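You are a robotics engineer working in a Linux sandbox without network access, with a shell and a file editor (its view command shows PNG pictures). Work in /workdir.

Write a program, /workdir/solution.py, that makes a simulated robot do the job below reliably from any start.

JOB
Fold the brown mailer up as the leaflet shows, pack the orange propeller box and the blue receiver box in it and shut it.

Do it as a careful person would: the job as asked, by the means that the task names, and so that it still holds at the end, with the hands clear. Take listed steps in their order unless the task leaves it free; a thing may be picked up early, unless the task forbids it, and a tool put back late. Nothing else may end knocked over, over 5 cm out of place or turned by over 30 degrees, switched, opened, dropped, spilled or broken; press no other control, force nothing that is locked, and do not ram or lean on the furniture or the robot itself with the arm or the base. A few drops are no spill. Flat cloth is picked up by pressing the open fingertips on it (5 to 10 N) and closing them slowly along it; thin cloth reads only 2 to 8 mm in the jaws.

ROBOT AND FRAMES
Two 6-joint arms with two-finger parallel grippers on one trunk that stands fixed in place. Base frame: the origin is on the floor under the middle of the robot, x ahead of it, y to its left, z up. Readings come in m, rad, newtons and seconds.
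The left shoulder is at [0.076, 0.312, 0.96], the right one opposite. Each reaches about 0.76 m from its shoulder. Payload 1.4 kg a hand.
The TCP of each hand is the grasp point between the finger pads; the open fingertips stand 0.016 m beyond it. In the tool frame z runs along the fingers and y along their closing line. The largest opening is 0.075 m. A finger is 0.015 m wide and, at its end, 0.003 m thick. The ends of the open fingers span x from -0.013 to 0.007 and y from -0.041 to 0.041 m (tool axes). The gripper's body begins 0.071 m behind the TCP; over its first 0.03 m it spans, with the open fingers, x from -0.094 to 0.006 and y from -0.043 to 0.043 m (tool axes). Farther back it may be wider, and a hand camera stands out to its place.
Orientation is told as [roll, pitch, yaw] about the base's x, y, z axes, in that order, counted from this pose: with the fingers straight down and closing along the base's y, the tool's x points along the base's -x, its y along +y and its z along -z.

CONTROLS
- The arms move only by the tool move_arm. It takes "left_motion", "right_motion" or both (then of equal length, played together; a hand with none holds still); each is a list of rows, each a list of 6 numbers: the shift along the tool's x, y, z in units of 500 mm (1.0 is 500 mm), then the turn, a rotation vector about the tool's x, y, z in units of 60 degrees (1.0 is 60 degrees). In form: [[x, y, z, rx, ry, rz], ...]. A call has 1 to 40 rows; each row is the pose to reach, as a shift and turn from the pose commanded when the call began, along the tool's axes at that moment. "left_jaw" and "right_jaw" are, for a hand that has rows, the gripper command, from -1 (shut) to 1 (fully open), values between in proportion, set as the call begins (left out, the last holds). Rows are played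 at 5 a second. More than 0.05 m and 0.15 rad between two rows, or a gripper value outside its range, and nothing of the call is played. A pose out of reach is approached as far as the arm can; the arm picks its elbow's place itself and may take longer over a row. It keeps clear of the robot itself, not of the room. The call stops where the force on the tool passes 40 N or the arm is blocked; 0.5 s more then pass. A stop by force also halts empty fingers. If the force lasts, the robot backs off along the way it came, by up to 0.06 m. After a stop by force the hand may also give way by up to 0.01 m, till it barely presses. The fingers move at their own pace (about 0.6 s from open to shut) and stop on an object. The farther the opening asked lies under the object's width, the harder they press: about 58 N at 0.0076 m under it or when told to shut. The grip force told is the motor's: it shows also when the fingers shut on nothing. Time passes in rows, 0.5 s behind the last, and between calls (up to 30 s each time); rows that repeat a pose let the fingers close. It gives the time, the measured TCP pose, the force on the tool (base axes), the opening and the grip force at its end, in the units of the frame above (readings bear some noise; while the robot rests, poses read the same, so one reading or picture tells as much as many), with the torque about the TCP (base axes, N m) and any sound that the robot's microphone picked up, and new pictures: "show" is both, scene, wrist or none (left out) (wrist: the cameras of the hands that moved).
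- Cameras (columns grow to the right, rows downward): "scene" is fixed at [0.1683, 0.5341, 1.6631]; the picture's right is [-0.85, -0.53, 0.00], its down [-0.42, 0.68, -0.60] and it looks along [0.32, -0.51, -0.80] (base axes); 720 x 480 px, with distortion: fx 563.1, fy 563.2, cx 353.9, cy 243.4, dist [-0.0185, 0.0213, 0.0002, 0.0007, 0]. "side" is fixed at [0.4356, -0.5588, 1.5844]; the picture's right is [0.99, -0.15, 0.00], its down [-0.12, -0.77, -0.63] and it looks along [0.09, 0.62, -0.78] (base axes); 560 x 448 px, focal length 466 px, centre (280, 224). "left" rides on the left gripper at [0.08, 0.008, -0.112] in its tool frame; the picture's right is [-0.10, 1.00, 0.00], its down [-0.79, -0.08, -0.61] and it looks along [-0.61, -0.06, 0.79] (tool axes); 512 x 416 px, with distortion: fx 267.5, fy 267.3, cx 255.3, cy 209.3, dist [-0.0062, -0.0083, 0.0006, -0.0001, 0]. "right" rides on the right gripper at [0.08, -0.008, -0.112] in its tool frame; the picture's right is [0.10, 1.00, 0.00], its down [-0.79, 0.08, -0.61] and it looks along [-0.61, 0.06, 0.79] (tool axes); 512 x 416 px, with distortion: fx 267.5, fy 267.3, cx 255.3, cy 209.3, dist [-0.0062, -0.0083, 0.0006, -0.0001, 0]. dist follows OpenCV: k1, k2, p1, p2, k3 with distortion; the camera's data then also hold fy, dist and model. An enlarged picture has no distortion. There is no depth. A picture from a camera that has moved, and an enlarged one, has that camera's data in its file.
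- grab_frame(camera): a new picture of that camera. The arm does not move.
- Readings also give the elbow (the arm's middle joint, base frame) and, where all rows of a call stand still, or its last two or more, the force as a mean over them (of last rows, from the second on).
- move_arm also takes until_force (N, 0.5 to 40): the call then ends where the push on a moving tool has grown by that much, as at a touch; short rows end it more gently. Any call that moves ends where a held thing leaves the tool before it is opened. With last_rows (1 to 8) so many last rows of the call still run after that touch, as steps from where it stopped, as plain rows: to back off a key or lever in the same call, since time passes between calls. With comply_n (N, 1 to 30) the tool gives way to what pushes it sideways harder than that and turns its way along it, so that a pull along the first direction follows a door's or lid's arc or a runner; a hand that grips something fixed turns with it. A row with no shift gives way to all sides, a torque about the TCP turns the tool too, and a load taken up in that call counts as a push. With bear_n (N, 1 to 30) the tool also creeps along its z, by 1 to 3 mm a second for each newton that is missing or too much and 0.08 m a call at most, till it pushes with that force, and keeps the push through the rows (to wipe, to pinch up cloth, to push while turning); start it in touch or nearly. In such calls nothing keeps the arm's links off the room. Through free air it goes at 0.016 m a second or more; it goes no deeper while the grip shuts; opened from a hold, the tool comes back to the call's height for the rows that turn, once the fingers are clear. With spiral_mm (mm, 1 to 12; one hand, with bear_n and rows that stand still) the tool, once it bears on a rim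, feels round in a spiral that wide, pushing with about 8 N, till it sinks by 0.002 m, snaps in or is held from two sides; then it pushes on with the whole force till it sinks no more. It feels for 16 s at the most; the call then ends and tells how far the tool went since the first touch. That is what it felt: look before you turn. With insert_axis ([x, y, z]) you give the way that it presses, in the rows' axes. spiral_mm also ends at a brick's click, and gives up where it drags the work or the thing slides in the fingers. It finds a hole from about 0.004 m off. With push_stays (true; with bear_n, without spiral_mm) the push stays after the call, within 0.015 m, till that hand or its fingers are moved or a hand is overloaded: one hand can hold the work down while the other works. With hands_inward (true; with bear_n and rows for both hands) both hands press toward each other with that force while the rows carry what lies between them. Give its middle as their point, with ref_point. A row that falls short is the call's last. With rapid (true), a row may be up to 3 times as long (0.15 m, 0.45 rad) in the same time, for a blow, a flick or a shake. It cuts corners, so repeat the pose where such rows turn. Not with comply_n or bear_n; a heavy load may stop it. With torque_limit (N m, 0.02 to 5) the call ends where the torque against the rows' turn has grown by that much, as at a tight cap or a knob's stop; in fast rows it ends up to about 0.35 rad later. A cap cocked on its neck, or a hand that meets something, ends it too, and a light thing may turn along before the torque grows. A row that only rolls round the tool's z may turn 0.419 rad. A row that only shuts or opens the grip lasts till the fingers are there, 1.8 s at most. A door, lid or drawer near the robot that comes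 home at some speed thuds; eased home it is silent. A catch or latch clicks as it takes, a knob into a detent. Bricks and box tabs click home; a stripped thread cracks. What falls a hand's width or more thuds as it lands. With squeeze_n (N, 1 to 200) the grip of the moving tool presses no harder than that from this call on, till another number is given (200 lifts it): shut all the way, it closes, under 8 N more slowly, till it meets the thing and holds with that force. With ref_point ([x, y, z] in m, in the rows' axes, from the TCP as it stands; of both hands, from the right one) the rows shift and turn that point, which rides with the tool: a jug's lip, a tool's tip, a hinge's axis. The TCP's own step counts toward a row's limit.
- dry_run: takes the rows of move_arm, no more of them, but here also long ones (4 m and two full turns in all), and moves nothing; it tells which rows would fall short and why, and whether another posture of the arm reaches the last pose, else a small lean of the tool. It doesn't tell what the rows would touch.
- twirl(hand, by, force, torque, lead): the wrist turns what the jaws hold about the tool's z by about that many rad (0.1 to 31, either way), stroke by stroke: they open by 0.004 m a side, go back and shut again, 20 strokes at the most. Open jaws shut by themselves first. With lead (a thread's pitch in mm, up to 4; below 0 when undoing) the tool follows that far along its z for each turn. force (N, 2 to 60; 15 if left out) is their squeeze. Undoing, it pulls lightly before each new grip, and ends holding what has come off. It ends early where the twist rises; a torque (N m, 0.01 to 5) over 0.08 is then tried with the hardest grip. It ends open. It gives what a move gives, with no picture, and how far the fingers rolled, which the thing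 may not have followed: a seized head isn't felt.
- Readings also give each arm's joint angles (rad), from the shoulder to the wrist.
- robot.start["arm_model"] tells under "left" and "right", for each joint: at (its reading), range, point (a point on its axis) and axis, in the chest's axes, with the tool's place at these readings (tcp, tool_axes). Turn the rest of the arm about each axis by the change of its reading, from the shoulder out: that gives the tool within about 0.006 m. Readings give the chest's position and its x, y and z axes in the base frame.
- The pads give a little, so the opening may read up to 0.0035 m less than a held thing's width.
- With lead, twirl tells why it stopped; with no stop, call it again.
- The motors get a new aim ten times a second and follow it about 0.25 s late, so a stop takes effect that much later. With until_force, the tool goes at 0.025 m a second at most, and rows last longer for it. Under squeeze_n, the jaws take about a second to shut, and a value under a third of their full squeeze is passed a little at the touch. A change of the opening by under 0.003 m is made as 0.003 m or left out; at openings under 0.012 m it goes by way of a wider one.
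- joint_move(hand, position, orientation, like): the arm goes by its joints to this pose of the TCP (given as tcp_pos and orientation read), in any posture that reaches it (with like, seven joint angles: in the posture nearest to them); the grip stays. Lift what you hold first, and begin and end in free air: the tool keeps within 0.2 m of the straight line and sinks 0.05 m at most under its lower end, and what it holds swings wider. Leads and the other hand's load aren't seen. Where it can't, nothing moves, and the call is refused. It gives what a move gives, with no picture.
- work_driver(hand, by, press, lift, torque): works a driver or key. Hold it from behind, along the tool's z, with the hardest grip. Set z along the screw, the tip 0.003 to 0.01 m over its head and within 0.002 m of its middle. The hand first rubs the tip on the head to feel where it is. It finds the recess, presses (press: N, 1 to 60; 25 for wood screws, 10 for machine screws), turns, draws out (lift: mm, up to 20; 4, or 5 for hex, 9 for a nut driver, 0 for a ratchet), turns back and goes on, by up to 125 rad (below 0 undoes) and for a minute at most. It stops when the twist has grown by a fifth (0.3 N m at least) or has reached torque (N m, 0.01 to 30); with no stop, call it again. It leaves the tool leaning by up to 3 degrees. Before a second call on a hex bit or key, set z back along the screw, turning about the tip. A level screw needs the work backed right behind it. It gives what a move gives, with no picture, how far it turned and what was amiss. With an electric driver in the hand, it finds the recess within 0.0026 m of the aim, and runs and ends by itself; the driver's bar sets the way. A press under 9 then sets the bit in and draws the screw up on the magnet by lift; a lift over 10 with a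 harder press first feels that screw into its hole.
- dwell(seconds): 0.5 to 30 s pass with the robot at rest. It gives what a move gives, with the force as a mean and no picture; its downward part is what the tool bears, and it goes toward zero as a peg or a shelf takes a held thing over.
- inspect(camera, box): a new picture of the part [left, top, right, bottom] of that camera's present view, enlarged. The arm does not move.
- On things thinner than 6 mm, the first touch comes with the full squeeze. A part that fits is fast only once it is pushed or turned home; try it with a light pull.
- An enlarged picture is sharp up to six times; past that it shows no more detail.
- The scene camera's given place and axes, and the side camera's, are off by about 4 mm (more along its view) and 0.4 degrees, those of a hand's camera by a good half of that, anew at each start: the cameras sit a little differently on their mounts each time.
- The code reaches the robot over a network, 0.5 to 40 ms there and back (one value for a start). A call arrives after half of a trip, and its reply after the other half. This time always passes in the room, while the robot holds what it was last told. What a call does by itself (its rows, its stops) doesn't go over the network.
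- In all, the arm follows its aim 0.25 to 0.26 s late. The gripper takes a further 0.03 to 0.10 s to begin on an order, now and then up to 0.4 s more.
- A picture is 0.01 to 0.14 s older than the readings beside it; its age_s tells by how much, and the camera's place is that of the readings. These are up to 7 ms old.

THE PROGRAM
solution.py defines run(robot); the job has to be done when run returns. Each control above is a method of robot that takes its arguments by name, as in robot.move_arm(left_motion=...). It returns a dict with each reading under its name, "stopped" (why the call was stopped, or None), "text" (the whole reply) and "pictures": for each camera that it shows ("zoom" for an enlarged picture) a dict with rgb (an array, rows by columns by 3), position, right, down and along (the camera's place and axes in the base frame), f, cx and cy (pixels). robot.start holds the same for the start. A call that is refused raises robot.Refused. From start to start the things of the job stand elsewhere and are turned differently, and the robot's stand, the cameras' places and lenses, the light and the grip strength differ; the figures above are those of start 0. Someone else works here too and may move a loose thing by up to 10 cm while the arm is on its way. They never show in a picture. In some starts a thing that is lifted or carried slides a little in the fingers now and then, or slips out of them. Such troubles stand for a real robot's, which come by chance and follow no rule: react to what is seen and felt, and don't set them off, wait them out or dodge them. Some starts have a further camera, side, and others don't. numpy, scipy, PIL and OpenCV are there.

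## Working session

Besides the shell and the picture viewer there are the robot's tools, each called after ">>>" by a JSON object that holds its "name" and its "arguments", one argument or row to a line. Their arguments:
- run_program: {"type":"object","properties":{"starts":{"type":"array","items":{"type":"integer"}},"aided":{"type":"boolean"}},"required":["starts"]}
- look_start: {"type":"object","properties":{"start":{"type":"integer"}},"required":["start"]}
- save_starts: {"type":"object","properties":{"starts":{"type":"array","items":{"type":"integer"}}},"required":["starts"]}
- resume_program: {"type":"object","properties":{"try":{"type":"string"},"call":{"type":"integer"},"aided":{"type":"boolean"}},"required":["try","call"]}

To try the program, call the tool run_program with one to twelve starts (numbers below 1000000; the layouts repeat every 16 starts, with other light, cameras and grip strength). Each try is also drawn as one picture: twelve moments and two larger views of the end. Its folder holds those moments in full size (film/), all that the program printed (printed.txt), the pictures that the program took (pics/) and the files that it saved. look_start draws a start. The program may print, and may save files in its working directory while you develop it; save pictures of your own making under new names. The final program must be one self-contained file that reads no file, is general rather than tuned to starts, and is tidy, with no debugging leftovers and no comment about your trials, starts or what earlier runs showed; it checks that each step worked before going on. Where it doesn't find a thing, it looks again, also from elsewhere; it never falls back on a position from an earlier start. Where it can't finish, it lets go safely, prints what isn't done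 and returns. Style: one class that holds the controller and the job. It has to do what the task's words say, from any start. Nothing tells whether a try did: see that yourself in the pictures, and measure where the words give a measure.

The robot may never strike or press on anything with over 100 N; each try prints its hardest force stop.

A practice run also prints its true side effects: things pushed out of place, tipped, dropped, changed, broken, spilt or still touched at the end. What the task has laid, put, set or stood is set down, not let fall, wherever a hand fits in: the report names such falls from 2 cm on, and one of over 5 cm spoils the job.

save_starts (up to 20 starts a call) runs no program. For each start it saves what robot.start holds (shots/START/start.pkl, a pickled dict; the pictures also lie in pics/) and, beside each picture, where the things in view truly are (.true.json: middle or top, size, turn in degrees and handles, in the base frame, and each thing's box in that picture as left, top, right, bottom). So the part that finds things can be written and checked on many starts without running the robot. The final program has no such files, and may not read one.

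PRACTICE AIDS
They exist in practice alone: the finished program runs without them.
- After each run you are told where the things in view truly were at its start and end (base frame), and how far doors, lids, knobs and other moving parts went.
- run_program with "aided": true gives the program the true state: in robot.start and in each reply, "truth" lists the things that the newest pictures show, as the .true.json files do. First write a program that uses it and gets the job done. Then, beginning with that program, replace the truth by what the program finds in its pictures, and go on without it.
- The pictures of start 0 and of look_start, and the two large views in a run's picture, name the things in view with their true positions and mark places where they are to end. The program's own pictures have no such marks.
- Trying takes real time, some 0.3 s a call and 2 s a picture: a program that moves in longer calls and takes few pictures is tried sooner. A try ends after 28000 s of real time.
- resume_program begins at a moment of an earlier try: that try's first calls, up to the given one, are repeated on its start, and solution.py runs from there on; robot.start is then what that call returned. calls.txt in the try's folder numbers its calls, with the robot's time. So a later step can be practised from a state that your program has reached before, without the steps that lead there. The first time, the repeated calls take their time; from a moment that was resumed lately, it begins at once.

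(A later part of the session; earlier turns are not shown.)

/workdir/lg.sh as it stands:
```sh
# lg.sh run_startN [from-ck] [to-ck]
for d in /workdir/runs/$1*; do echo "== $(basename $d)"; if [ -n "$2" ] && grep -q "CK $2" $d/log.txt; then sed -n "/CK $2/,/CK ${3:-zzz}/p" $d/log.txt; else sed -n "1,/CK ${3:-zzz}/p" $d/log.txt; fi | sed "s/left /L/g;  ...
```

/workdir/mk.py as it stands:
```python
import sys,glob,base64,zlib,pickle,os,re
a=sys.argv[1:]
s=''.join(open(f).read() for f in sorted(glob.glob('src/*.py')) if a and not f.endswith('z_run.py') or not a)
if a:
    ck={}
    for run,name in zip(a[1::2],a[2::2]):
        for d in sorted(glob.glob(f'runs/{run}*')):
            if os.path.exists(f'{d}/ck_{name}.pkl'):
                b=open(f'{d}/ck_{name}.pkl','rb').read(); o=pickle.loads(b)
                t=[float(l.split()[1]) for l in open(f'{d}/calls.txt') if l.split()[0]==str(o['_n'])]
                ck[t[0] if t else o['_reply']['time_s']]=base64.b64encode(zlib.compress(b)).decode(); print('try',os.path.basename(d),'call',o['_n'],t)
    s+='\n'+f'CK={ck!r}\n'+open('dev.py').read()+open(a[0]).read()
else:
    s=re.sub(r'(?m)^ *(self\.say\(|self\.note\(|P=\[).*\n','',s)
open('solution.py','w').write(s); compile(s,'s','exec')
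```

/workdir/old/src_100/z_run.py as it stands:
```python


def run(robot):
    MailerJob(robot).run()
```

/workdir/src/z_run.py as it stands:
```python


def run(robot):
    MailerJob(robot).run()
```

>>> {"name": "run_program", "arguments": {
  "starts": [110,126,111,31,14,15],
  "aided": true
}}

```text
start 110: the program ran to its end; ended at 215 s after 127 calls; force stops 0; side effects: none; picture: runs/102_start110/film.png
truly, at the start (base frame, m): brown mailer middle [0.47, -0.167, 0.741], turned -105.0 degrees; orange propeller box middle [0.652, 0.103, 0.748], turned 27.0 degrees; brown mailer inside top [0.474, -0.168, 0.742], turned -105.0 degrees; blue receiver box middle [0.472, -0.34, 0.75], turned 26.0 degrees; quadcopter motor middle [0.384, -0.57, 0.754], turned 30.0 degrees; quadcopter motor middle [0.384, -0.635, 0.754], turned -50.0 degrees; yellow flight battery middle [0.459, -0.565, 0.75], turned -78.0 degrees; arm middle [0.456, 0.555, 0.763], turned -140.0 degrees; scrap tray middle [0.519, 0.345, 0.755], turned -90.0 degrees; orange propeller middle [0.539, -0.565, 0.768], turned -95.0 degrees; gold thumb nut middle [0.509, 0.546, 0.768], turned -90.0 degrees; top deck middle [0.509, 0.6, 0.766], turned -90.0 degrees; brown mailer right inner wall middle [0.426, -0.336, 0.741], turned to -0.0 degrees (shut 90.0, open 0.0); arm middle [0.456, 0.645, 0.763], turned 140.0 degrees; carbon bottom plate middle [0.509, 0.6, 0.754], turned -90.0 degrees; blue propeller middle [0.594, -0.565, 0.768], turned -92.0 degrees
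truly, at the end (base frame, m): brown mailer middle [0.47, -0.167, 0.741], turned -105.0 degrees; orange propeller box middle [0.536, 0.079, 0.748], turned 11.0 degrees; brown mailer inside top [0.474, -0.168, 0.742], turned -105.0 degrees; blue receiver box middle [0.473, -0.34, 0.75], turned 26.0 degrees; brown mailer right front ear middle [0.368, -0.249, 0.741], turned to -0.0 degrees (shut 90.0, open 0.0); brown mailer right inner wall middle [0.426, -0.336, 0.741], turned to -0.0 degrees (shut 90.0, open 0.0); brown mailer right wall top middle [0.433, -0.307, 0.741], turned to 0.0 degrees (shut 90.0, open 0.0); brown mailer right outer wall middle [0.441, -0.277, 0.741], turned to -0.0 degrees (shut 90.0, open 0.0); brown mailer front wall middle [0.394, -0.147, 0.741], turned to -0.0 degrees (shut 90.0, open 0.0); scrap tray middle [0.519, 0.345, 0.755], turned -90.0 degrees; brown mailer right back ear middle [0.519, -0.289, 0.741], turned to -0.0 degrees (shut 90.0, open 0.0); arm middle [0.456, 0.555, 0.763], turned -140.0 degrees; quadcopter motor middle [0.384, -0.57, 0.754], turned 30.0 degrees; yellow flight battery middle [0.459, -0.565, 0.75], turned -78.0 degrees; gold thumb nut middle [0.509, 0.546, 0.768], turned -90.0 degrees; brown mailer back wall middle [0.547, -0.187, 0.741], turned to 0.0 degrees (shut 90.0, open 0.0)
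truly, parts that move: brown mailer right inner wall turns from 90 (shut) to 0 (open) degrees: -0 at the start, -0.1 to -0 on the way, -0 at the end; brown mailer right front ear turns from 90 (shut) to 0 (open) degrees: -0 at the start, -0 to -0 on the way, -0 at the end; brown mailer right wall top turns from 90 (shut) to 0 (open) degrees: 0 at the start, 0 to 0.2 on the way, 0 at the end; brown mailer right outer wall turns from 90 (shut) to 0 (open) degrees: -0 at the start, -0.1 to -0 on the way, -0 at the end; brown mailer front wall turns from 90 (shut) to 0 (open) degrees: -0 at the start, -0 to -0 on the way, -0 at the end; brown mailer right back ear turns from 90 (shut) to 0 (open) degrees: 0.5 at the start, -0 to 0.5 on the way, -0 at the end; brown mailer back wall turns from 90 (shut) to 0 (open) degrees: 0 at the start, 0 to 0 on the way, 0 at the end; brown mailer left inner wall turns from 90 (shut) to 0 (open) degrees: 0 at the start, 0 to 0 on the way, 0 at the end

start 126: the program ran to its end; ended at 214 s after 131 calls; force stops 0; side effects: none; picture: runs/102_start126/film.png
truly, at the start (base frame, m): brown mailer middle [0.47, -0.167, 0.741], turned -105.0 degrees; orange propeller box middle [0.652, 0.103, 0.748], turned 27.0 degrees; brown mailer inside top [0.474, -0.168, 0.742], turned -105.0 degrees; blue receiver box middle [0.472, -0.34, 0.75], turned 26.0 degrees; arm middle [0.456, 0.555, 0.763], turned -140.0 degrees; scrap tray middle [0.519, 0.345, 0.755], turned -90.0 degrees; quadcopter motor middle [0.384, -0.57, 0.754], turned 30.0 degrees; gold thumb nut middle [0.509, 0.546, 0.768], turned -90.0 degrees; quadcopter motor middle [0.384, -0.635, 0.754], turned -50.0 degrees; top deck middle [0.509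, 0.6, 0.766], turned -90.0 degrees; arm middle [0.456, 0.645, 0.763], turned 140.0 degrees; carbon bottom plate middle [0.509, 0.6, 0.754], turned -90.0 degrees; yellow flight battery middle [0.459, -0.565, 0.75], turned -78.0 degrees; arm middle [0.562, 0.555, 0.763], turned -40.0 degrees; gold thumb nut middle [0.509, 0.654, 0.768], turned -90.0 degrees; brown mailer right inner wall middle [0.426, -0.336, 0.741], turned to -0.0 degrees (shut 90.0, open 0.0)
truly, at the end (base frame, m): brown mailer middle [0.47, -0.166, 0.741], turned -105.0 degrees; orange propeller box middle [0.5, 0.161, 0.748], turned 16.0 degrees; brown mailer inside top [0.474, -0.167, 0.742], turned -105.0 degrees; blue receiver box middle [0.473, -0.341, 0.75], turned 26.0 degrees; brown mailer right front ear middle [0.368, -0.249, 0.741], turned to -0.0 degrees (shut 90.0, open 0.0); brown mailer right inner wall middle [0.426, -0.336, 0.741], turned to -0.1 degrees (shut 90.0, open 0.0); brown mailer right wall top middle [0.434, -0.307, 0.741], turned to 0.1 degrees (shut 90.0, open 0.0); brown mailer right outer wall middle [0.441, -0.277, 0.741], turned to -0.0 degrees (shut 90.0, open 0.0); brown mailer front wall middle [0.394, -0.146, 0.741], turned to -0.0 degrees (shut 90.0, open 0.0); scrap tray middle [0.519, 0.345, 0.755], turned -90.0 degrees; brown mailer right back ear middle [0.519, -0.288, 0.741], turned to 0.5 degrees (shut 90.0, open 0.0); arm middle [0.456, 0.555, 0.763], turned -140.0 degrees; quadcopter motor middle [0.384, -0.57, 0.754], turned 30.0 degrees; yellow flight battery middle [0.459, -0.565, 0.75], turned -78.0 degrees; gold thumb nut middle [0.509, 0.546, 0.768], turned -90.0 degrees; brown mailer back wall middle [0.547, -0.186, 0.741], turned to 0.0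 degrees (shut 90.0, open 0.0)
truly, parts that move: brown mailer right inner wall turns from 90 (shut) to 0 (open) degrees: -0 at the start, -0.1 to -0 on the way, -0.1 at the end; brown mailer right front ear turns from 90 (shut) to 0 (open) degrees: -0 at the start, -0 to -0 on the way, -0 at the end; brown mailer right wall top turns from 90 (shut) to 0 (open) degrees: 0 at the start, 0 to 0.2 on the way, 0.1 at the end; brown mailer right outer wall turns from 90 (shut) to 0 (open) degrees: -0 at the start, -0.1 to -0 on the way, -0 at the end; brown mailer front wall turns from 90 (shut) to 0 (open) degrees: -0 at the start, -0 to -0 on the way, -0 at the end; brown mailer right back ear turns from 90 (shut) to 0 (open) degrees: 0.5 at the start, 0.5 to 0.5 on the way, 0.5 at the end; brown mailer back wall turns from 90 (shut) to 0 (open) degrees: 0 at the start, 0 to 0 on the way, 0 at the end; brown mailer left inner wall turns from 90 (shut) to 0 (open) degrees: 0 at the start, 0 to 0 on the way, 0 at the end

start 111: the program ran to its end; ended at 227 s after 124 calls; force stops 0; side effects: none; picture: runs/102_start111/film.png
truly, at the start (base frame, m): brown mailer middle [0.451, 0.067, 0.741], turned -89.0 degrees; orange propeller box middle [0.656, 0.296, 0.748], turned -115.0 degrees; brown mailer inside top [0.455, 0.067, 0.742], turned -89.0 degrees; blue receiver box middle [0.52, -0.239, 0.748], turned 134.0 degrees; quadcopter motor middle [0.384, -0.47, 0.754], turned 30.0 degrees; quadcopter motor middle [0.384, -0.535, 0.754], turned -50.0 degrees; arm middle [0.456, 0.655, 0.763], turned -140.0 degrees; yellow flight battery middle [0.459, -0.465, 0.75], turned -78.0 degrees; gold thumb nut middle [0.509, 0.646,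 0.768], turned -90.0 degrees; scrap tray middle [0.519, 0.445, 0.755], turned -90.0 degrees; top deck middle [0.509, 0.7, 0.766], turned -90.0 degrees; arm middle [0.456, 0.745, 0.763], turned 140.0 degrees; orange propeller middle [0.539, -0.465, 0.768], turned -95.0 degrees; carbon bottom plate middle [0.509, 0.7, 0.754], turned -90.0 degrees; gold thumb nut middle [0.509, 0.754, 0.768], turned -90.0 degrees; arm middle [0.562, 0.655, 0.763], turned -40.0 degrees
truly, at the end (base frame, m): brown mailer middle [0.447, 0.063, 0.741], turned -86.0 degrees; orange propeller box middle [0.527, 0.274, 0.748], turned -119.0 degrees; brown mailer inside top [0.451, 0.063, 0.742], turned -86.0 degrees; blue receiver box middle [0.504, -0.238, 0.748], turned 134.0 degrees; quadcopter motor middle [0.384, -0.47, 0.754], turned 30.0 degrees; brown mailer left inner wall middle [0.436, 0.238, 0.741], turned to 0.0 degrees (shut 90.0, open 0.0); brown mailer left front ear middle [0.363, 0.163, 0.741], turned to 0.0 degrees (shut 90.0, open 0.0); brown mailer left wall top middle [0.438, 0.208, 0.741], turned to 0.0 degrees (shut 90.0, open 0.0); yellow flight battery middle [0.459, -0.465, 0.75], turned -78.0 degrees; brown mailer left outer wall middle [0.44, 0.177, 0.741], turned to -0.0 degrees (shut 90.0, open 0.0); quadcopter motor middle [0.384, -0.535, 0.754], turned -50.0 degrees; scrap tray middle [0.519, 0.445, 0.755], turned -90.0 degrees; orange propeller middle [0.539, -0.465, 0.768], turned -95.0 degrees; brown mailer right inner wall middle [0.458, -0.112, 0.741], turned to -0.0 degrees (shut 90.0, open 0.0); brown mailer left back ear middle [0.518, 0.173, 0.741], turned to 0.0 degrees (shut 90.0, open 0.0); brown mailer front wall middle [0.368, 0.058, 0.741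], turned to -0.0 degrees (shut 90.0, open 0.0)
truly, parts that move: brown mailer left inner wall turns from 90 (shut) to 0 (open) degrees: -0 at the start, -0 to -0 on the way, 0 at the end; brown mailer left front ear turns from 90 (shut) to 0 (open) degrees: -0 at the start, -0 to -0 on the way, 0 at the end; brown mailer left wall top turns from 90 (shut) to 0 (open) degrees: -0 at the start, -0 to -0 on the way, 0 at the end; brown mailer left outer wall turns from 90 (shut) to 0 (open) degrees: -0 at the start, -0 to -0 on the way, -0 at the end; brown mailer front wall turns from 90 (shut) to 0 (open) degrees: 0 at the start, 0 to 0 on the way, -0 at the end; brown mailer right inner wall turns from 90 (shut) to 0 (open) degrees: -0 at the start, -0 to -0 on the way, -0 at the end; brown mailer left back ear turns from 90 (shut) to 0 (open) degrees: 0 at the start, 0 to 0 on the way, 0 at the end; brown mailer right wall top turns from 90 (shut) to 0 (open) degrees: -0 at the start, -0 to -0 on the way, -0 at the end

start 31: the program ran to its end; ended at 230 s after 130 calls; force stops 0; side effects: none; picture: runs/102_start31/film.png
truly, at the start (base frame, m): brown mailer middle [0.451, 0.067, 0.741], turned -89.0 degrees; orange propeller box middle [0.656, 0.296, 0.748], turned -115.0 degrees; brown mailer inside top [0.455, 0.067, 0.742], turned -89.0 degrees; blue receiver box middle [0.52, -0.239, 0.748], turned 134.0 degrees; arm middle [0.456, 0.656, 0.763], turned -140.0 degrees; quadcopter motor middle [0.384, -0.47, 0.754], turned 30.0 degrees; quadcopter motor middle [0.384, -0.535, 0.754], turned -50.0 degrees; gold thumb nut middle [0.509, 0.646, 0.768], turned -90.0 degrees; yellow flight battery middle [0.459, -0.465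, 0.75], turned -78.0 degrees; scrap tray middle [0.519, 0.445, 0.755], turned -90.0 degrees; top deck middle [0.509, 0.7, 0.766], turned -90.0 degrees; arm middle [0.455, 0.745, 0.763], turned 140.0 degrees; carbon bottom plate middle [0.509, 0.7, 0.754], turned -90.0 degrees; orange propeller middle [0.539, -0.465, 0.768], turned -95.0 degrees; gold thumb nut middle [0.509, 0.754, 0.768], turned -90.0 degrees; arm middle [0.562, 0.656, 0.763], turned -40.0 degrees
truly, at the end (base frame, m): brown mailer middle [0.437, 0.052, 0.741], turned -81.0 degrees; orange propeller box middle [0.508, 0.248, 0.748], turned -124.0 degrees; brown mailer inside top [0.441, 0.052, 0.742], turned -81.0 degrees; blue receiver box middle [0.504, -0.249, 0.748], turned 135.0 degrees; quadcopter motor middle [0.384, -0.47, 0.754], turned 30.0 degrees; brown mailer left inner wall middle [0.411, 0.225, 0.741], turned to 0.0 degrees (shut 90.0, open 0.0); brown mailer left wall top middle [0.416, 0.195, 0.741], turned to 0.0 degrees (shut 90.0, open 0.0); brown mailer left front ear middle [0.345, 0.144, 0.741], turned to 0.0 degrees (shut 90.0, open 0.0); yellow flight battery middle [0.459, -0.465, 0.75], turned -78.0 degrees; brown mailer left outer wall middle [0.42, 0.165, 0.741], turned to -0.0 degrees (shut 90.0, open 0.0); quadcopter motor middle [0.384, -0.535, 0.754], turned -50.0 degrees; scrap tray middle [0.519, 0.445, 0.755], turned -90.0 degrees; orange propeller middle [0.539, -0.465, 0.768], turned -95.0 degrees; brown mailer left back ear middle [0.499, 0.168, 0.741], turned to 0.0 degrees (shut 90.0, open 0.0); brown mailer right inner wall middle [0.463, -0.122, 0.741], turned to -0.0 degrees (shut 90.0, open 0.0); brown mailer right front ear middle [0.376, -0.064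, 0.741], turned to 0.0 degrees (shut 90.0, open 0.0)
truly, parts that move: brown mailer left inner wall turns from 90 (shut) to 0 (open) degrees: -0 at the start, -0 to -0 on the way, 0 at the end; brown mailer left front ear turns from 90 (shut) to 0 (open) degrees: -0 at the start, -0 to -0 on the way, 0 at the end; brown mailer left wall top turns from 90 (shut) to 0 (open) degrees: -0 at the start, -0 to -0 on the way, 0 at the end; brown mailer left outer wall turns from 90 (shut) to 0 (open) degrees: -0 at the start, -0 to -0 on the way, -0 at the end; brown mailer front wall turns from 90 (shut) to 0 (open) degrees: 0 at the start, 0 to 0 on the way, 0 at the end; brown mailer right inner wall turns from 90 (shut) to 0 (open) degrees: -0 at the start, -0 to -0 on the way, -0 at the end; brown mailer left back ear turns from 90 (shut) to 0 (open) degrees: 0 at the start, 0 to 0 on the way, 0 at the end; brown mailer left lid wing turns from 90 (shut) to 0 (open) degrees: 0 at the start, 0 to 0 on the way, 0 at the end

start 14: the program ran to its end; ended at 217 s after 131 calls; force stops 0; side effects: none; picture: runs/102_start14/film.png
truly, at the start (base frame, m): brown mailer middle [0.47, -0.167, 0.741], turned -105.0 degrees; orange propeller box middle [0.652, 0.103, 0.748], turned 27.0 degrees; brown mailer inside top [0.474, -0.168, 0.742], turned -105.0 degrees; blue receiver box middle [0.472, -0.34, 0.75], turned 26.0 degrees; quadcopter motor middle [0.384, -0.57, 0.754], turned 30.0 degrees; quadcopter motor middle [0.384, -0.635, 0.754], turned -50.0 degrees; yellow flight battery middle [0.459, -0.565, 0.75], turned -78.0 degrees; arm middle [0.456, 0.555, 0.763], turned -140.0 degrees; scrap tray middle [0.519, 0.345, 0.755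], turned -90.0 degrees; gold thumb nut middle [0.509, 0.546, 0.768], turned -90.0 degrees; orange propeller middle [0.539, -0.565, 0.768], turned -95.0 degrees; top deck middle [0.509, 0.6, 0.766], turned -90.0 degrees; arm middle [0.456, 0.645, 0.763], turned 140.0 degrees; brown mailer right inner wall middle [0.426, -0.336, 0.741], turned to -0.0 degrees (shut 90.0, open 0.0); carbon bottom plate middle [0.509, 0.6, 0.754], turned -90.0 degrees; blue propeller middle [0.594, -0.565, 0.768], turned -92.0 degrees
truly, at the end (base frame, m): brown mailer middle [0.47, -0.167, 0.741], turned -105.0 degrees; orange propeller box middle [0.499, 0.161, 0.748], turned 13.0 degrees; brown mailer inside top [0.474, -0.168, 0.742], turned -105.0 degrees; blue receiver box middle [0.473, -0.343, 0.75], turned 26.0 degrees; brown mailer right front ear middle [0.368, -0.249, 0.741], turned to -0.0 degrees (shut 90.0, open 0.0); brown mailer right inner wall middle [0.426, -0.336, 0.741], turned to -0.1 degrees (shut 90.0, open 0.0); brown mailer right wall top middle [0.433, -0.307, 0.741], turned to 0.1 degrees (shut 90.0, open 0.0); brown mailer right outer wall middle [0.441, -0.278, 0.741], turned to -0.0 degrees (shut 90.0, open 0.0); brown mailer front wall middle [0.394, -0.147, 0.741], turned to -0.0 degrees (shut 90.0, open 0.0); scrap tray middle [0.519, 0.345, 0.755], turned -90.0 degrees; brown mailer right back ear middle [0.519, -0.289, 0.741], turned to 0.5 degrees (shut 90.0, open 0.0); arm middle [0.456, 0.555, 0.763], turned -140.0 degrees; quadcopter motor middle [0.384, -0.57, 0.754], turned 30.0 degrees; yellow flight battery middle [0.459, -0.565, 0.75], turned -78.0 degrees; gold thumb nut middle [0.509, 0.546, 0.768], turned -90.0 degrees; brown mailer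 back wall middle [0.547, -0.187, 0.741], turned to 0.0 degrees (shut 90.0, open 0.0)
truly, parts that move: brown mailer right inner wall turns from 90 (shut) to 0 (open) degrees: -0 at the start, -0.1 to -0 on the way, -0.1 at the end; brown mailer right front ear turns from 90 (shut) to 0 (open) degrees: -0 at the start, -0 to -0 on the way, -0 at the end; brown mailer right wall top turns from 90 (shut) to 0 (open) degrees: 0 at the start, 0 to 0.3 on the way, 0.1 at the end; brown mailer right outer wall turns from 90 (shut) to 0 (open) degrees: -0 at the start, -0.1 to -0 on the way, -0 at the end; brown mailer front wall turns from 90 (shut) to 0 (open) degrees: -0 at the start, -0 to -0 on the way, -0 at the end; brown mailer right back ear turns from 90 (shut) to 0 (open) degrees: 0.5 at the start, 0.4 to 0.5 on the way, 0.5 at the end; brown mailer back wall turns from 90 (shut) to 0 (open) degrees: 0 at the start, 0 to 0.1 on the way, 0 at the end; brown mailer left inner wall turns from 90 (shut) to 0 (open) degrees: 0 at the start, 0 to 0 on the way, 0 at the end

start 15: the program ran to its end; ended at 233 s after 130 calls; force stops 0; side effects: none; picture: runs/102_start15/film.png
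truly, at the start (base frame, m): brown mailer middle [0.451, 0.067, 0.741], turned -89.0 degrees; orange propeller box middle [0.656, 0.296, 0.748], turned -115.0 degrees; brown mailer inside top [0.455, 0.067, 0.742], turned -89.0 degrees; blue receiver box middle [0.52, -0.239, 0.748], turned 134.0 degrees; brown mailer right front ear middle [0.375, -0.04, 0.741], turned to -0.0 degrees (shut 90.0, open 0.0); brown mailer front wall middle [0.372, 0.065, 0.741], turned to 0.0 degrees (shut 90.0, open 0.0); brown mailer right outer wall middle [0.453, -0.048, 0.741], turned to -0.0 degrees (shut 90.0, open 0.0); brown mailer right wall top middle [0.454, -0.078, 0.741], turned to -0.0 degrees (shut 90.0, open 0.0); brown mailer right inner wall middle [0.455, -0.108, 0.741], turned to -0.0 degrees (shut 90.0, open 0.0); arm middle [0.456, 0.655, 0.763], turned -140.0 degrees; scrap tray middle [0.519, 0.445, 0.755], turned -90.0 degrees; brown mailer left front ear middle [0.371, 0.171, 0.741], turned to -0.0 degrees (shut 90.0, open 0.0); brown mailer right back ear middle [0.531, -0.037, 0.741], turned to 0.0 degrees (shut 90.0, open 0.0); brown mailer left inner wall middle [0.447, 0.242, 0.741], turned to -0.0 degrees (shut 90.0, open 0.0); brown mailer back wall middle [0.531, 0.069, 0.741], turned to -0.0 degrees (shut 90.0, open 0.0); brown mailer left outer wall middle [0.448, 0.181, 0.741], turned to -0.0 degrees (shut 90.0, open 0.0)
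truly, at the end (base frame, m): brown mailer middle [0.437, 0.056, 0.741], turned -80.0 degrees; orange propeller box middle [0.502, 0.263, 0.748], turned -125.0 degrees; brown mailer inside top [0.441, 0.057, 0.742], turned -80.0 degrees; blue receiver box middle [0.501, -0.238, 0.748], turned 136.0 degrees; brown mailer left inner wall middle [0.406, 0.229, 0.741], turned to 0.0 degrees (shut 90.0, open 0.0); quadcopter motor middle [0.384, -0.47, 0.754], turned 30.0 degrees; brown mailer left wall top middle [0.412, 0.199, 0.741], turned to -0.0 degrees (shut 90.0, open 0.0); brown mailer left front ear middle [0.342, 0.147, 0.741], turned to 0.0 degrees (shut 90.0, open 0.0); yellow flight battery middle [0.459, -0.465, 0.75], turned -78.0 degrees; brown mailer left outer wall middle [0.417, 0.169, 0.741], turned to -0.0 degrees (shut 90.0, open 0.0); quadcopter motor middle [0.384, -0.535, 0.754], turned -50.0 degrees; scrap tray middle [0.519, 0.445, 0.755], turned -90.0 degrees; brown mailer left back ear middle [0.495, 0.174, 0.741], turned to 0.0 degrees (shut 90.0, open 0.0); orange propeller middle [0.539, -0.465, 0.768], turned -95.0 degrees; brown mailer right inner wall middle [0.467, -0.116, 0.741], turned to -0.0 degrees (shut 90.0, open 0.0); brown mailer right front ear middle [0.378, -0.061, 0.741], turned to 0.0 degrees (shut 90.0, open 0.0)
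truly, parts that move: brown mailer right front ear turns from 90 (shut) to 0 (open) degrees: -0 at the start, -0 to -0 on the way, 0 at the end; brown mailer front wall turns from 90 (shut) to 0 (open) degrees: 0 at the start, 0 to 0 on the way, -0 at the end; brown mailer right outer wall turns from 90 (shut) to 0 (open) degrees: -0 at the start, -0 to -0 on the way, 0 at the end; brown mailer right wall top turns from 90 (shut) to 0 (open) degrees: -0 at the start, -0 to -0 on the way, 0 at the end; brown mailer right inner wall turns from 90 (shut) to 0 (open) degrees: -0 at the start, -0 to -0 on the way, -0 at the end; brown mailer left front ear turns from 90 (shut) to 0 (open) degrees: -0 at the start, -0 to -0 on the way, 0 at the end; brown mailer right back ear turns from 90 (shut) to 0 (open) degrees: 0 at the start, 0 to 0 on the way, 0 at the end; brown mailer left inner wall turns from 90 (shut) to 0 (open) degrees: -0 at the start, -0 to -0 on the way, 0 at the end
```

```bash
cd /workdir && sh lg.sh 102 prepare | grep -v "^[0-9]* look"
```

```text
== 102_start110
CK prepare 54 t 107.6
59 box orange 40.13 0.44 [4.2 1.6] 0
62 box orange 94.43 0.34 [4.1 1.5] -1
   grasp Llean 38 cam -166 z 9.1 e 1,-1,2 w 37.2 True
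74 box orange 43.32 0.47 [3.8 0.1] 0
orange 652,103 yaw 27.0 moved -80,25,0 turn -16.0 tilt 0
79 box orange 43.30 0.47 [3.7 0.1] 0
82 box orange 115.65 0.49 [5.  2.1] 0
89 box orange 43.49 0.48 [2.9 0. ] 0
orange 572,128 yaw 11.0 moved -36,-49,0 turn 0.0 tilt 0
94 box blue 42.57 0.43 [ 4.3 -1. ] 1
97 box blue 95.65 0.39 [4.7 0.8] 0
   grasp Rlean 15 cam -154 z 7.4 e 0,1,0 w 44.4 True
108 box blue 42.17 0.44 [ 4.8 -1.1] 1
blue 472,-340 yaw 26.0 moved 0,-1,0 turn 0.0 tilt 0
113 box blue 42.45 0.43 [ 5.  -0.9] 1
116 box blue 96.04 0.40 [5.1 0.8] 0
   grasp Rlean 15 cam -154 z 6.2 e 0,0,-1 w 44.4 True
127 box blue 41.60 0.42 [ 4.1 -0.8] 1
blue 472,-341 yaw 26.0 moved 1,1,0 turn 0.0 tilt 0
== 102_start111
CK prepare 51 t 107.2
56 box orange 11.50 0.28 [0.1 0.3] 1
59 box orange 128.01 0.33 [1.4 1.2] 1
66 box orange 14.47 0.34 [0.  0.1] -1
orange 656,296 yaw -115.0 moved -60,29,0 turn -5.0 tilt 0
71 box orange 14.45 0.34 [-0.  -0.1] -1
74 box orange 107.86 0.31 [0.7 0.1] 0
   grasp Llean 15 cam -120 z 6.8 e 0,0,0 w 36.5 True
86 box orange 29.71 0.35 [0.1 1.2] -1
orange 596,325 yaw -120.0 moved -69,-51,0 turn 1.0 tilt 0
91 box blue 22.12 0.56 [-0.1 -3.3] 0
94 box blue 97.35 0.41 [ 1.  -0.5] 1
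   grasp Rlean 15 cam 135 z 6.5 e 0,1,-1 w 44.5 True
105 box blue 24.32 0.56 [ 0.8 -3.9] 0
blue 520,-239 yaw 134.0 moved -18,-1,0 turn 0.0 tilt 0
110 box blue 24.52 0.57 [ 0.8 -3.8] 0
113 box blue 99.40 0.37 [ 0.7 -0.8] 1
   grasp Rlean 15 cam 135 z 8.2 e 1,0,1 w 44.5 True
124 box blue 23.08 0.56 [-0.9 -3.3] 0
blue 502,-240 yaw 134.0 moved 2,2,0 turn 0.0 tilt 0
== 102_start126
CK prepare 54 t 98.9
59 box orange 50.81 0.46 [-0.1  7. ] 1
62 box orange 74.39 0.20 [3.1 3.4] -3
   grasp Llean 38 cam -168 z 8.5 e 1,-1,2 w 37.4 True
74 box orange 43.71 0.52 [0.4 5.7] 0
orange 652,103 yaw 27.0 moved -80,29,0 turn -11.0 tilt 0
79 box orange 43.70 0.53 [0.3 5.7] 0
82 box orange 97.61 0.32 [1.8 6.8] 0
   grasp Llean 15 cam -164 z 7.2 e 0,1,0 w 36.5 True
93 box orange 41.72 0.56 [0.3 6.7] 1
orange 572,132 yaw 16.0 moved -72,29,0 turn 0.0 tilt 0
98 box blue 49.75 0.36 [2.9 2.5] 2
101 box blue 90.58 0.40 [3.4 3.2] 0
   grasp Rlean 15 cam -154 z 8.0 e 1,0,1 w 44.4 True
112 box blue 48.08 0.36 [1.  6.6] 0
blue 472,-340 yaw 26.0 moved 1,-1,0 turn 0.0 tilt 0
117 box blue 49.44 0.39 [2.9 2.6] 0
120 box blue 90.44 0.37 [3.  2.9] 0
   grasp Rlean 15 cam -154 z 8.2 e -1,0,1 w 44.4 True
131 box blue 49.12 0.29 [1.8 3.8] 3
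blue 473,-341 yaw 26.0 moved 0,0,0 turn 0.0 tilt 0
== 102_start14
CK prepare 54 t 104.4
59 box orange 48.22 0.54 [ 0.7 -2.8] -1
62 box orange 91.82 0.37 [ 3.7 -3.9] -1
   grasp Llean 38 cam -166 z 7.2 e -1,1,0 w 36.7 True
74 box orange 49.69 0.55 [ 1.6 -3.9] -1
orange 652,103 yaw 27.0 moved -83,27,0 turn -14.0 tilt 0
79 box orange 49.86 0.55 [ 1.5 -3.9] -1
82 box orange 102.29 0.31 [ 2.7 -2.2] -1
   grasp Llean 15 cam -168 z 7.7 e 1,1,1 w 36.5 True
93 box orange 49.28 0.61 [ 1.  -2.9] -1
orange 569,130 yaw 13.0 moved -70,31,0 turn 0.0 tilt 0
98 box blue 50.57 0.40 [ 0.3 -3.3] 1
101 box blue 95.24 0.40 [ 0.8 -5.5] 0
   grasp Rlean 15 cam -154 z 7.8 e 0,0,1 w 44.5 True
112 box blue 50.30 0.41 [ 1.  -3.3] 1
blue 472,-340 yaw 26.0 moved 0,-1,0 turn 0.0 tilt 0
117 box blue 50.15 0.42 [ 1.  -3.2] 0
120 box blue 96.16 0.44 [ 1.3 -6. ] -1
   grasp Rlean 15 cam -155 z 7.7 e 1,0,1 w 44.5 True
131 box blue 52.04 0.42 [ 1.1 -3. ] 1
blue 472,-341 yaw 26.0 moved 1,-2,0 turn 0.0 tilt 0
== 102_start15
CK prepare 53 t 106.0
58 box orange 28.57 0.55 [0.3 2. ] 0
61 box orange 34.96 0.28 [1.2 2.4] 1
   grasp Llean 38 cam -126 z 9.7 e 1,0,3 w 36.4 True
73 box orange 40.66 0.54 [0.5 1.6] 0
orange 656,296 yaw -115.0 moved -74,-20,0 turn -10.0 tilt 0
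78 box orange 40.72 0.55 [0.6 1.6] 0
81 box orange 87.00 0.29 [-0.9  3.1] 0
   grasp Llean 15 cam -125 z 7.5 e 1,-1,1 w 36.6 True
92 box orange 58.41 0.54 [-0.   1.3] 0
orange 582,276 yaw -125.0 moved -80,-13,0 turn 0.0 tilt 0
97 box blue 52.83 0.53 [2. 1.] 0
100 box blue 88.98 0.39 [2.4 2.4] 1
   grasp Rlean 15 cam 135 z 6.2 e 0,0,-1 w 44.4 True
111 box blue 49.46 0.53 [0.4 1.5] 0
blue 520,-239 yaw 134.0 moved -19,0,0 turn 1.0 tilt 0
116 box blue 49.50 0.54 [1.2 0.5] 0
119 box blue 89.21 0.32 [0.7 2.5] 2
   grasp Rlean 15 cam 137 z 7.2 e 0,0,0 w 44.4 True
130 box blue 49.75 0.53 [1.6 0.6] 0
blue 501,-239 yaw 135.0 moved 0,1,0 turn 1.0 tilt 0
== 102_start31
CK prepare 53 t 103.5
58 box orange 42.77 0.48 [ 0.6 -1. ] 0
61 box orange 15.13 0.17 [0.7 1. ] 0
   grasp Llean 38 cam -127 z 6.5 e -1,0,0 w 37.0 True
73 box orange 56.42 0.52 [ 0.6 -0.7] 0
orange 656,296 yaw -115.0 moved -81,-26,0 turn -9.0 tilt 0
78 box orange 55.88 0.53 [ 0.5 -0.7] 0
81 box orange 69.01 0.16 [-0.5 -0.3] 0
   grasp Llean 15 cam -124 z 7.5 e 1,1,0 w 36.5 True
92 box orange 71.73 0.59 [ 0.5 -1.8] 0
orange 575,270 yaw -124.0 moved -67,-22,0 turn 0.0 tilt 0
97 box blue 36.88 0.57 [ 0.2 -1.6] 2
100 box blue 95.85 0.33 [0.5 0.3] 2
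   grasp Rlean 15 cam 136 z 7.9 e 0,0,1 w 44.6 True
111 box blue 39.58 0.57 [-1.3 -1.1] -1
blue 520,-239 yaw 134.0 moved -16,-10,0 turn 1.0 tilt 0
116 box blue 39.21 0.56 [-1.5 -1.1] -1
119 box blue 95.27 0.41 [0.2 1.2] 0
   grasp Rlean 15 cam 135 z 8.0 e 0,-1,1 w 44.5 True
130 box blue 39.60 0.58 [-0.2 -1.5] 1
blue 504,-249 yaw 135.0 moved 0,0,0 turn 0.0 tilt 0
```

```bash
cd /workdir && python mk.py && python lint.py; cp solution.py final_103.py; cp -r src old/src_103; wc -l solution.py
```

```text
unused def __init__
1637 solution.py
```

>>> {"name": "run_program", "arguments": {
  "starts": [127,128,129,130,131,132,133,134,135,136,142,143]
}}

```text
start 127: the program ran to its end; ended at 1338 s after 703 calls; force stops 0; side effects: none; picture: runs/103_start127/film.png
truly, at the start (base frame, m): brown mailer middle [0.451, 0.067, 0.741], turned -89.0 degrees; orange propeller box middle [0.656, 0.296, 0.748], turned -115.0 degrees; brown mailer inside top [0.455, 0.067, 0.742], turned -89.0 degrees; blue receiver box middle [0.52, -0.239, 0.748], turned 134.0 degrees; quadcopter motor middle [0.384, -0.47, 0.754], turned 30.0 degrees; quadcopter motor middle [0.384, -0.535, 0.754], turned -50.0 degrees; arm middle [0.456, 0.655, 0.763], turned -140.0 degrees; yellow flight battery middle [0.459, -0.465, 0.75], turned -78.0 degrees; gold thumb nut middle [0.509, 0.646, 0.768], turned -90.0 degrees; scrap tray middle [0.519, 0.445, 0.755], turned -90.0 degrees; top deck middle [0.509, 0.7, 0.766], turned -90.0 degrees; arm middle [0.456, 0.745, 0.763], turned 140.0 degrees; orange propeller middle [0.539, -0.465, 0.768], turned -95.0 degrees; carbon bottom plate middle [0.509, 0.7, 0.754], turned -90.0 degrees; gold thumb nut middle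 [0.509, 0.754, 0.768], turned -90.0 degrees; arm middle [0.562, 0.655, 0.763], turned -40.0 degrees
truly, at the end (base frame, m): brown mailer middle [0.412, -0.024, 0.741], turned -93.0 degrees; orange propeller box middle [0.441, -0.031, 0.75], turned 87.0 degrees; brown mailer inside top [0.416, -0.025, 0.742], turned -93.0 degrees; blue receiver box middle [0.4, -0.022, 0.75], turned 87.0 degrees; quadcopter motor middle [0.384, -0.47, 0.754], turned 30.0 degrees; yellow flight battery middle [0.459, -0.465, 0.75], turned -78.0 degrees; brown mailer right wall top middle [0.407, -0.108, 0.798], turned to 90.7 degrees (shut 90.0, open 0.0); quadcopter motor middle [0.384, -0.535, 0.754], turned -50.0 degrees; brown mailer right outer wall middle [0.407, -0.11, 0.77], turned to 89.5 degrees (shut 90.0, open 0.0); brown mailer right inner wall middle [0.407, -0.105, 0.77], turned to 88.6 degrees (shut 90.0, open 0.0); brown mailer right lid wing middle [0.407, -0.101, 0.775], turned to 92.1 degrees (shut 90.0, open 0.0); scrap tray middle [0.519, 0.445, 0.755], turned -90.0 degrees; orange propeller middle [0.539, -0.465, 0.768], turned -95.0 degrees; brown mailer left wall top middle [0.416, 0.059, 0.798], turned to 87.9 degrees (shut 90.0, open 0.0); brown mailer left front ear middle [0.387, 0.061, 0.768], turned to 89.4 degrees (shut 90.0, open 0.0); brown mailer left outer wall middle [0.416, 0.062, 0.77], turned to 89.5 degrees (shut 90.0, open 0.0)
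truly, parts that move: brown mailer left inner wall turns from 90 (shut) to 0 (open) degrees: -0 at the start, -0.1 to 107.9 on the way, 91.4 at the end; brown mailer left front ear turns from 90 (shut) to 0 (open) degrees: -0 at the start, -21 to 147.2 on the way, 89.4 at the end; brown mailer left wall top turns from 90 (shut) to 0 (open) degrees: -0 at the start, -0.1 to 91.1 on the way, 87.9 at the end; brown mailer left outer wall turns from 90 (shut) to 0 (open) degrees: -0 at the start, -0.2 to 92 on the way, 89.5 at the end; brown mailer front wall turns from 90 (shut) to 0 (open) degrees: 0 at the start, 0 to 146.8 on the way, 89.4 at the end; brown mailer right inner wall turns from 90 (shut) to 0 (open) degrees: -0 at the start, -0 to 107 on the way, 88.6 at the end; brown mailer left back ear turns from 90 (shut) to 0 (open) degrees: 0 at the start, -18.4 to 139.7 on the way, 89.5 at the end; brown mailer left lid wing turns from 90 (shut) to 0 (open) degrees: 0 at the start, 0 to 151.6 on the way, 90 at the end

start 128: the program ran to its end; ended at 1419 s after 768 calls; force stops 0; side effects: none; picture: runs/103_start128/film.png
truly, at the start (base frame, m): brown mailer middle [0.483, 0.06, 0.741], turned -116.0 degrees; orange propeller box middle [0.571, 0.349, 0.748], turned -163.0 degrees; brown mailer inside top [0.487, 0.058, 0.742], turned -116.0 degrees; blue receiver box middle [0.527, -0.27, 0.748], turned 140.0 degrees; quadcopter motor middle [0.434, -0.42, 0.754], turned 30.0 degrees; quadcopter motor middle [0.434, -0.485, 0.754], turned -50.0 degrees; yellow flight battery middle [0.509, -0.415, 0.75], turned -78.0 degrees; arm middle [0.506, 0.705, 0.763], turned -140.0 degrees; orange propeller middle [0.589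, -0.415, 0.768], turned -95.0 degrees; scrap tray middle [0.569, 0.495, 0.755], turned -90.0 degrees; gold thumb nut middle [0.559, 0.696, 0.768], turned -90.0 degrees; blue propeller middle [0.644, -0.415, 0.768], turned -92.0 degrees; quadcopter frame middle [0.569, -0.656, 0.76], turned -90.0 degrees; brown mailer left front ear middle [0.46, 0.189, 0.741], turned to -0.0 degrees (shut 90.0, open 0.0); long peg board middle [0.644, -0.415, 0.755], turned -90.0 degrees; brown mailer right inner wall middle [0.406, -0.098, 0.741], turned to -0.0 degrees (shut 90.0, open 0.0)
truly, at the end (base frame, m): brown mailer middle [0.407, -0.027, 0.741], turned -93.0 degrees; orange propeller box middle [0.437, -0.025, 0.75], turned 87.0 degrees; blue receiver box middle [0.395, -0.024, 0.75], turned 87.0 degrees; quadcopter motor middle [0.434, -0.42, 0.754], turned 30.0 degrees; quadcopter motor middle [0.434, -0.485, 0.754], turned -50.0 degrees; brown mailer right wall top middle [0.402, -0.111, 0.798], turned to 86.9 degrees (shut 90.0, open 0.0); brown mailer right outer wall middle [0.402, -0.113, 0.77], turned to 89.5 degrees (shut 90.0, open 0.0); yellow flight battery middle [0.509, -0.415, 0.75], turned -78.0 degrees; brown mailer right inner wall middle [0.402, -0.108, 0.77], turned to 92.3 degrees (shut 90.0, open 0.0); brown mailer right lid wing middle [0.402, -0.104, 0.775], turned to 89.6 degrees (shut 90.0, open 0.0); brown mailer left wall top middle [0.412, 0.057, 0.798], turned to 86.8 degrees (shut 90.0, open 0.0); brown mailer left front ear middle [0.383, 0.058, 0.768], turned to 89.4 degrees (shut 90.0, open 0.0); brown mailer left outer wall middle [0.412, 0.059, 0.77], turned to 89.5 degrees (shut 90.0, open 0.0); brown mailer left inner wall middle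 [0.412, 0.054, 0.77], turned to 92.4 degrees (shut 90.0, open 0.0); brown mailer left lid wing middle [0.412, 0.05, 0.775], turned to 90.0 degrees (shut 90.0, open 0.0); orange propeller middle [0.589, -0.415, 0.768], turned -95.0 degrees
truly, parts that move: brown mailer left front ear turns from 90 (shut) to 0 (open) degrees: -0 at the start, -17.7 to 147.1 on the way, 89.4 at the end; brown mailer right inner wall turns from 90 (shut) to 0 (open) degrees: -0 at the start, -0.3 to 107.8 on the way, 92.3 at the end; brown mailer front wall turns from 90 (shut) to 0 (open) degrees: 0 at the start, 0 to 145.7 on the way, 89.3 at the end; brown mailer right wall top turns from 90 (shut) to 0 (open) degrees: -0 at the start, -3.8 to 103.5 on the way, 86.9 at the end; brown mailer left inner wall turns from 90 (shut) to 0 (open) degrees: -0 at the start, -0.7 to 107.3 on the way, 92.4 at the end; brown mailer left wall top turns from 90 (shut) to 0 (open) degrees: -0 at the start, -1.2 to 87.7 on the way, 86.8 at the end; brown mailer left outer wall turns from 90 (shut) to 0 (open) degrees: -0 at the start, -2.3 to 91.7 on the way, 89.5 at the end; brown mailer left back ear turns from 90 (shut) to 0 (open) degrees: 0 at the start, -20.6 to 136.3 on the way, 89.5 at the end

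start 129: the program ran to its end; ended at 1324 s after 694 calls; force stops 0; side effects: none; picture: runs/103_start129/film.png
truly, at the start (base frame, m): brown mailer middle [0.324, -0.042, 0.741], turned -89.0 degrees; orange propeller box middle [0.477, 0.256, 0.748], turned -166.0 degrees; brown mailer inside top [0.328, -0.042, 0.742], turned -89.0 degrees; blue receiver box middle [0.359, -0.35, 0.748], turned -15.0 degrees; scrap tray middle [0.419, 0.445, 0.755], turned -90.0 degrees; arm middle [0.356, 0.655, 0.763], turned -140.0 degrees; gold thumb nut middle [0.409, 0.646, 0.768], turned -90.0 degrees; brown mailer right outer wall middle [0.327, -0.157, 0.741], turned to -0.0 degrees (shut 90.0, open 0.0); brown mailer right front ear middle [0.249, -0.149, 0.741], turned to -0.0 degrees (shut 90.0, open 0.0); brown mailer right wall top middle [0.327, -0.187, 0.741], turned to -0.0 degrees (shut 90.0, open 0.0); brown mailer right inner wall middle [0.328, -0.217, 0.741], turned to -0.0 degrees (shut 90.0, open 0.0); arm middle [0.462, 0.655, 0.763], turned -40.0 degrees; brown mailer right back ear middle [0.404, -0.146, 0.741], turned to 0.0 degrees (shut 90.0, open 0.0); brown mailer front wall middle [0.245, -0.044, 0.741], turned to 0.0 degrees (shut 90.0, open 0.0); top deck middle [0.409, 0.7, 0.766], turned -90.0 degrees; carbon bottom plate middle [0.409, 0.7, 0.754], turned -90.0 degrees
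truly, at the end (base frame, m): brown mailer middle [0.406, -0.024, 0.741], turned -93.0 degrees; orange propeller box middle [0.434, -0.026, 0.75], turned 87.0 degrees; brown mailer inside top [0.41, -0.024, 0.742], turned -93.0 degrees; blue receiver box middle [0.391, -0.023, 0.75], turned -93.0 degrees; quadcopter motor middle [0.284, -0.47, 0.754], turned 30.0 degrees; yellow flight battery middle [0.359, -0.465, 0.75], turned -78.0 degrees; scrap tray middle [0.419, 0.445, 0.755], turned -90.0 degrees; orange propeller middle [0.439, -0.465, 0.768], turned -95.0 degrees; quadcopter motor middle [0.284, -0.535, 0.754], turned -50.0 degrees; brown mailer right wall top middle [0.402, -0.107, 0.798], turned to 91.2 degrees (shut 90.0, open 0.0); brown mailer right front ear middle [0.373, -0.106, 0.768], turned to 89.4 degrees (shut 90.0, open 0.0); brown mailer right outer wall middle [0.402, -0.11, 0.77], turned to 89.5 degrees (shut 90.0, open 0.0); blue propeller middle [0.494, -0.465, 0.768], turned -92.0 degrees; brown mailer right inner wall middle [0.402, -0.105, 0.77], turned to 88.1 degrees (shut 90.0, open 0.0); brown mailer right lid wing middle [0.402, -0.101, 0.775], turned to 91.5 degrees (shut 90.0, open 0.0); long peg board middle [0.494, -0.465, 0.755], turned -90.0 degrees
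truly, parts that move: brown mailer right outer wall turns from 90 (shut) to 0 (open) degrees: -0 at the start, -0.2 to 91.6 on the way, 89.5 at the end; brown mailer right front ear turns from 90 (shut) to 0 (open) degrees: -0 at the start, -20.6 to 145.6 on the way, 89.4 at the end; brown mailer right wall top turns from 90 (shut) to 0 (open) degrees: -0 at the start, -0.6 to 103.8 on the way, 91.2 at the end; brown mailer right inner wall turns from 90 (shut) to 0 (open) degrees: -0 at the start, -0 to 98.6 on the way, 88.1 at the end; brown mailer right back ear turns from 90 (shut) to 0 (open) degrees: 0 at the start, -21 to 143.4 on the way, 89.4 at the end; brown mailer front wall turns from 90 (shut) to 0 (open) degrees: 0 at the start, 0 to 146.6 on the way, 89.3 at the end; brown mailer left inner wall turns from 90 (shut) to 0 (open) degrees: -0 at the start, -0.5 to 107.9 on the way, 90.2 at the end; brown mailer left back ear turns from 90 (shut) to 0 (open) degrees: 0 at the start, -21 to 148 on the way, 89.5 at the end

start 130: the program ran to its end; ended at 1335 s after 707 calls; force stops 0; side effects: none; picture: runs/103_start130/film.png
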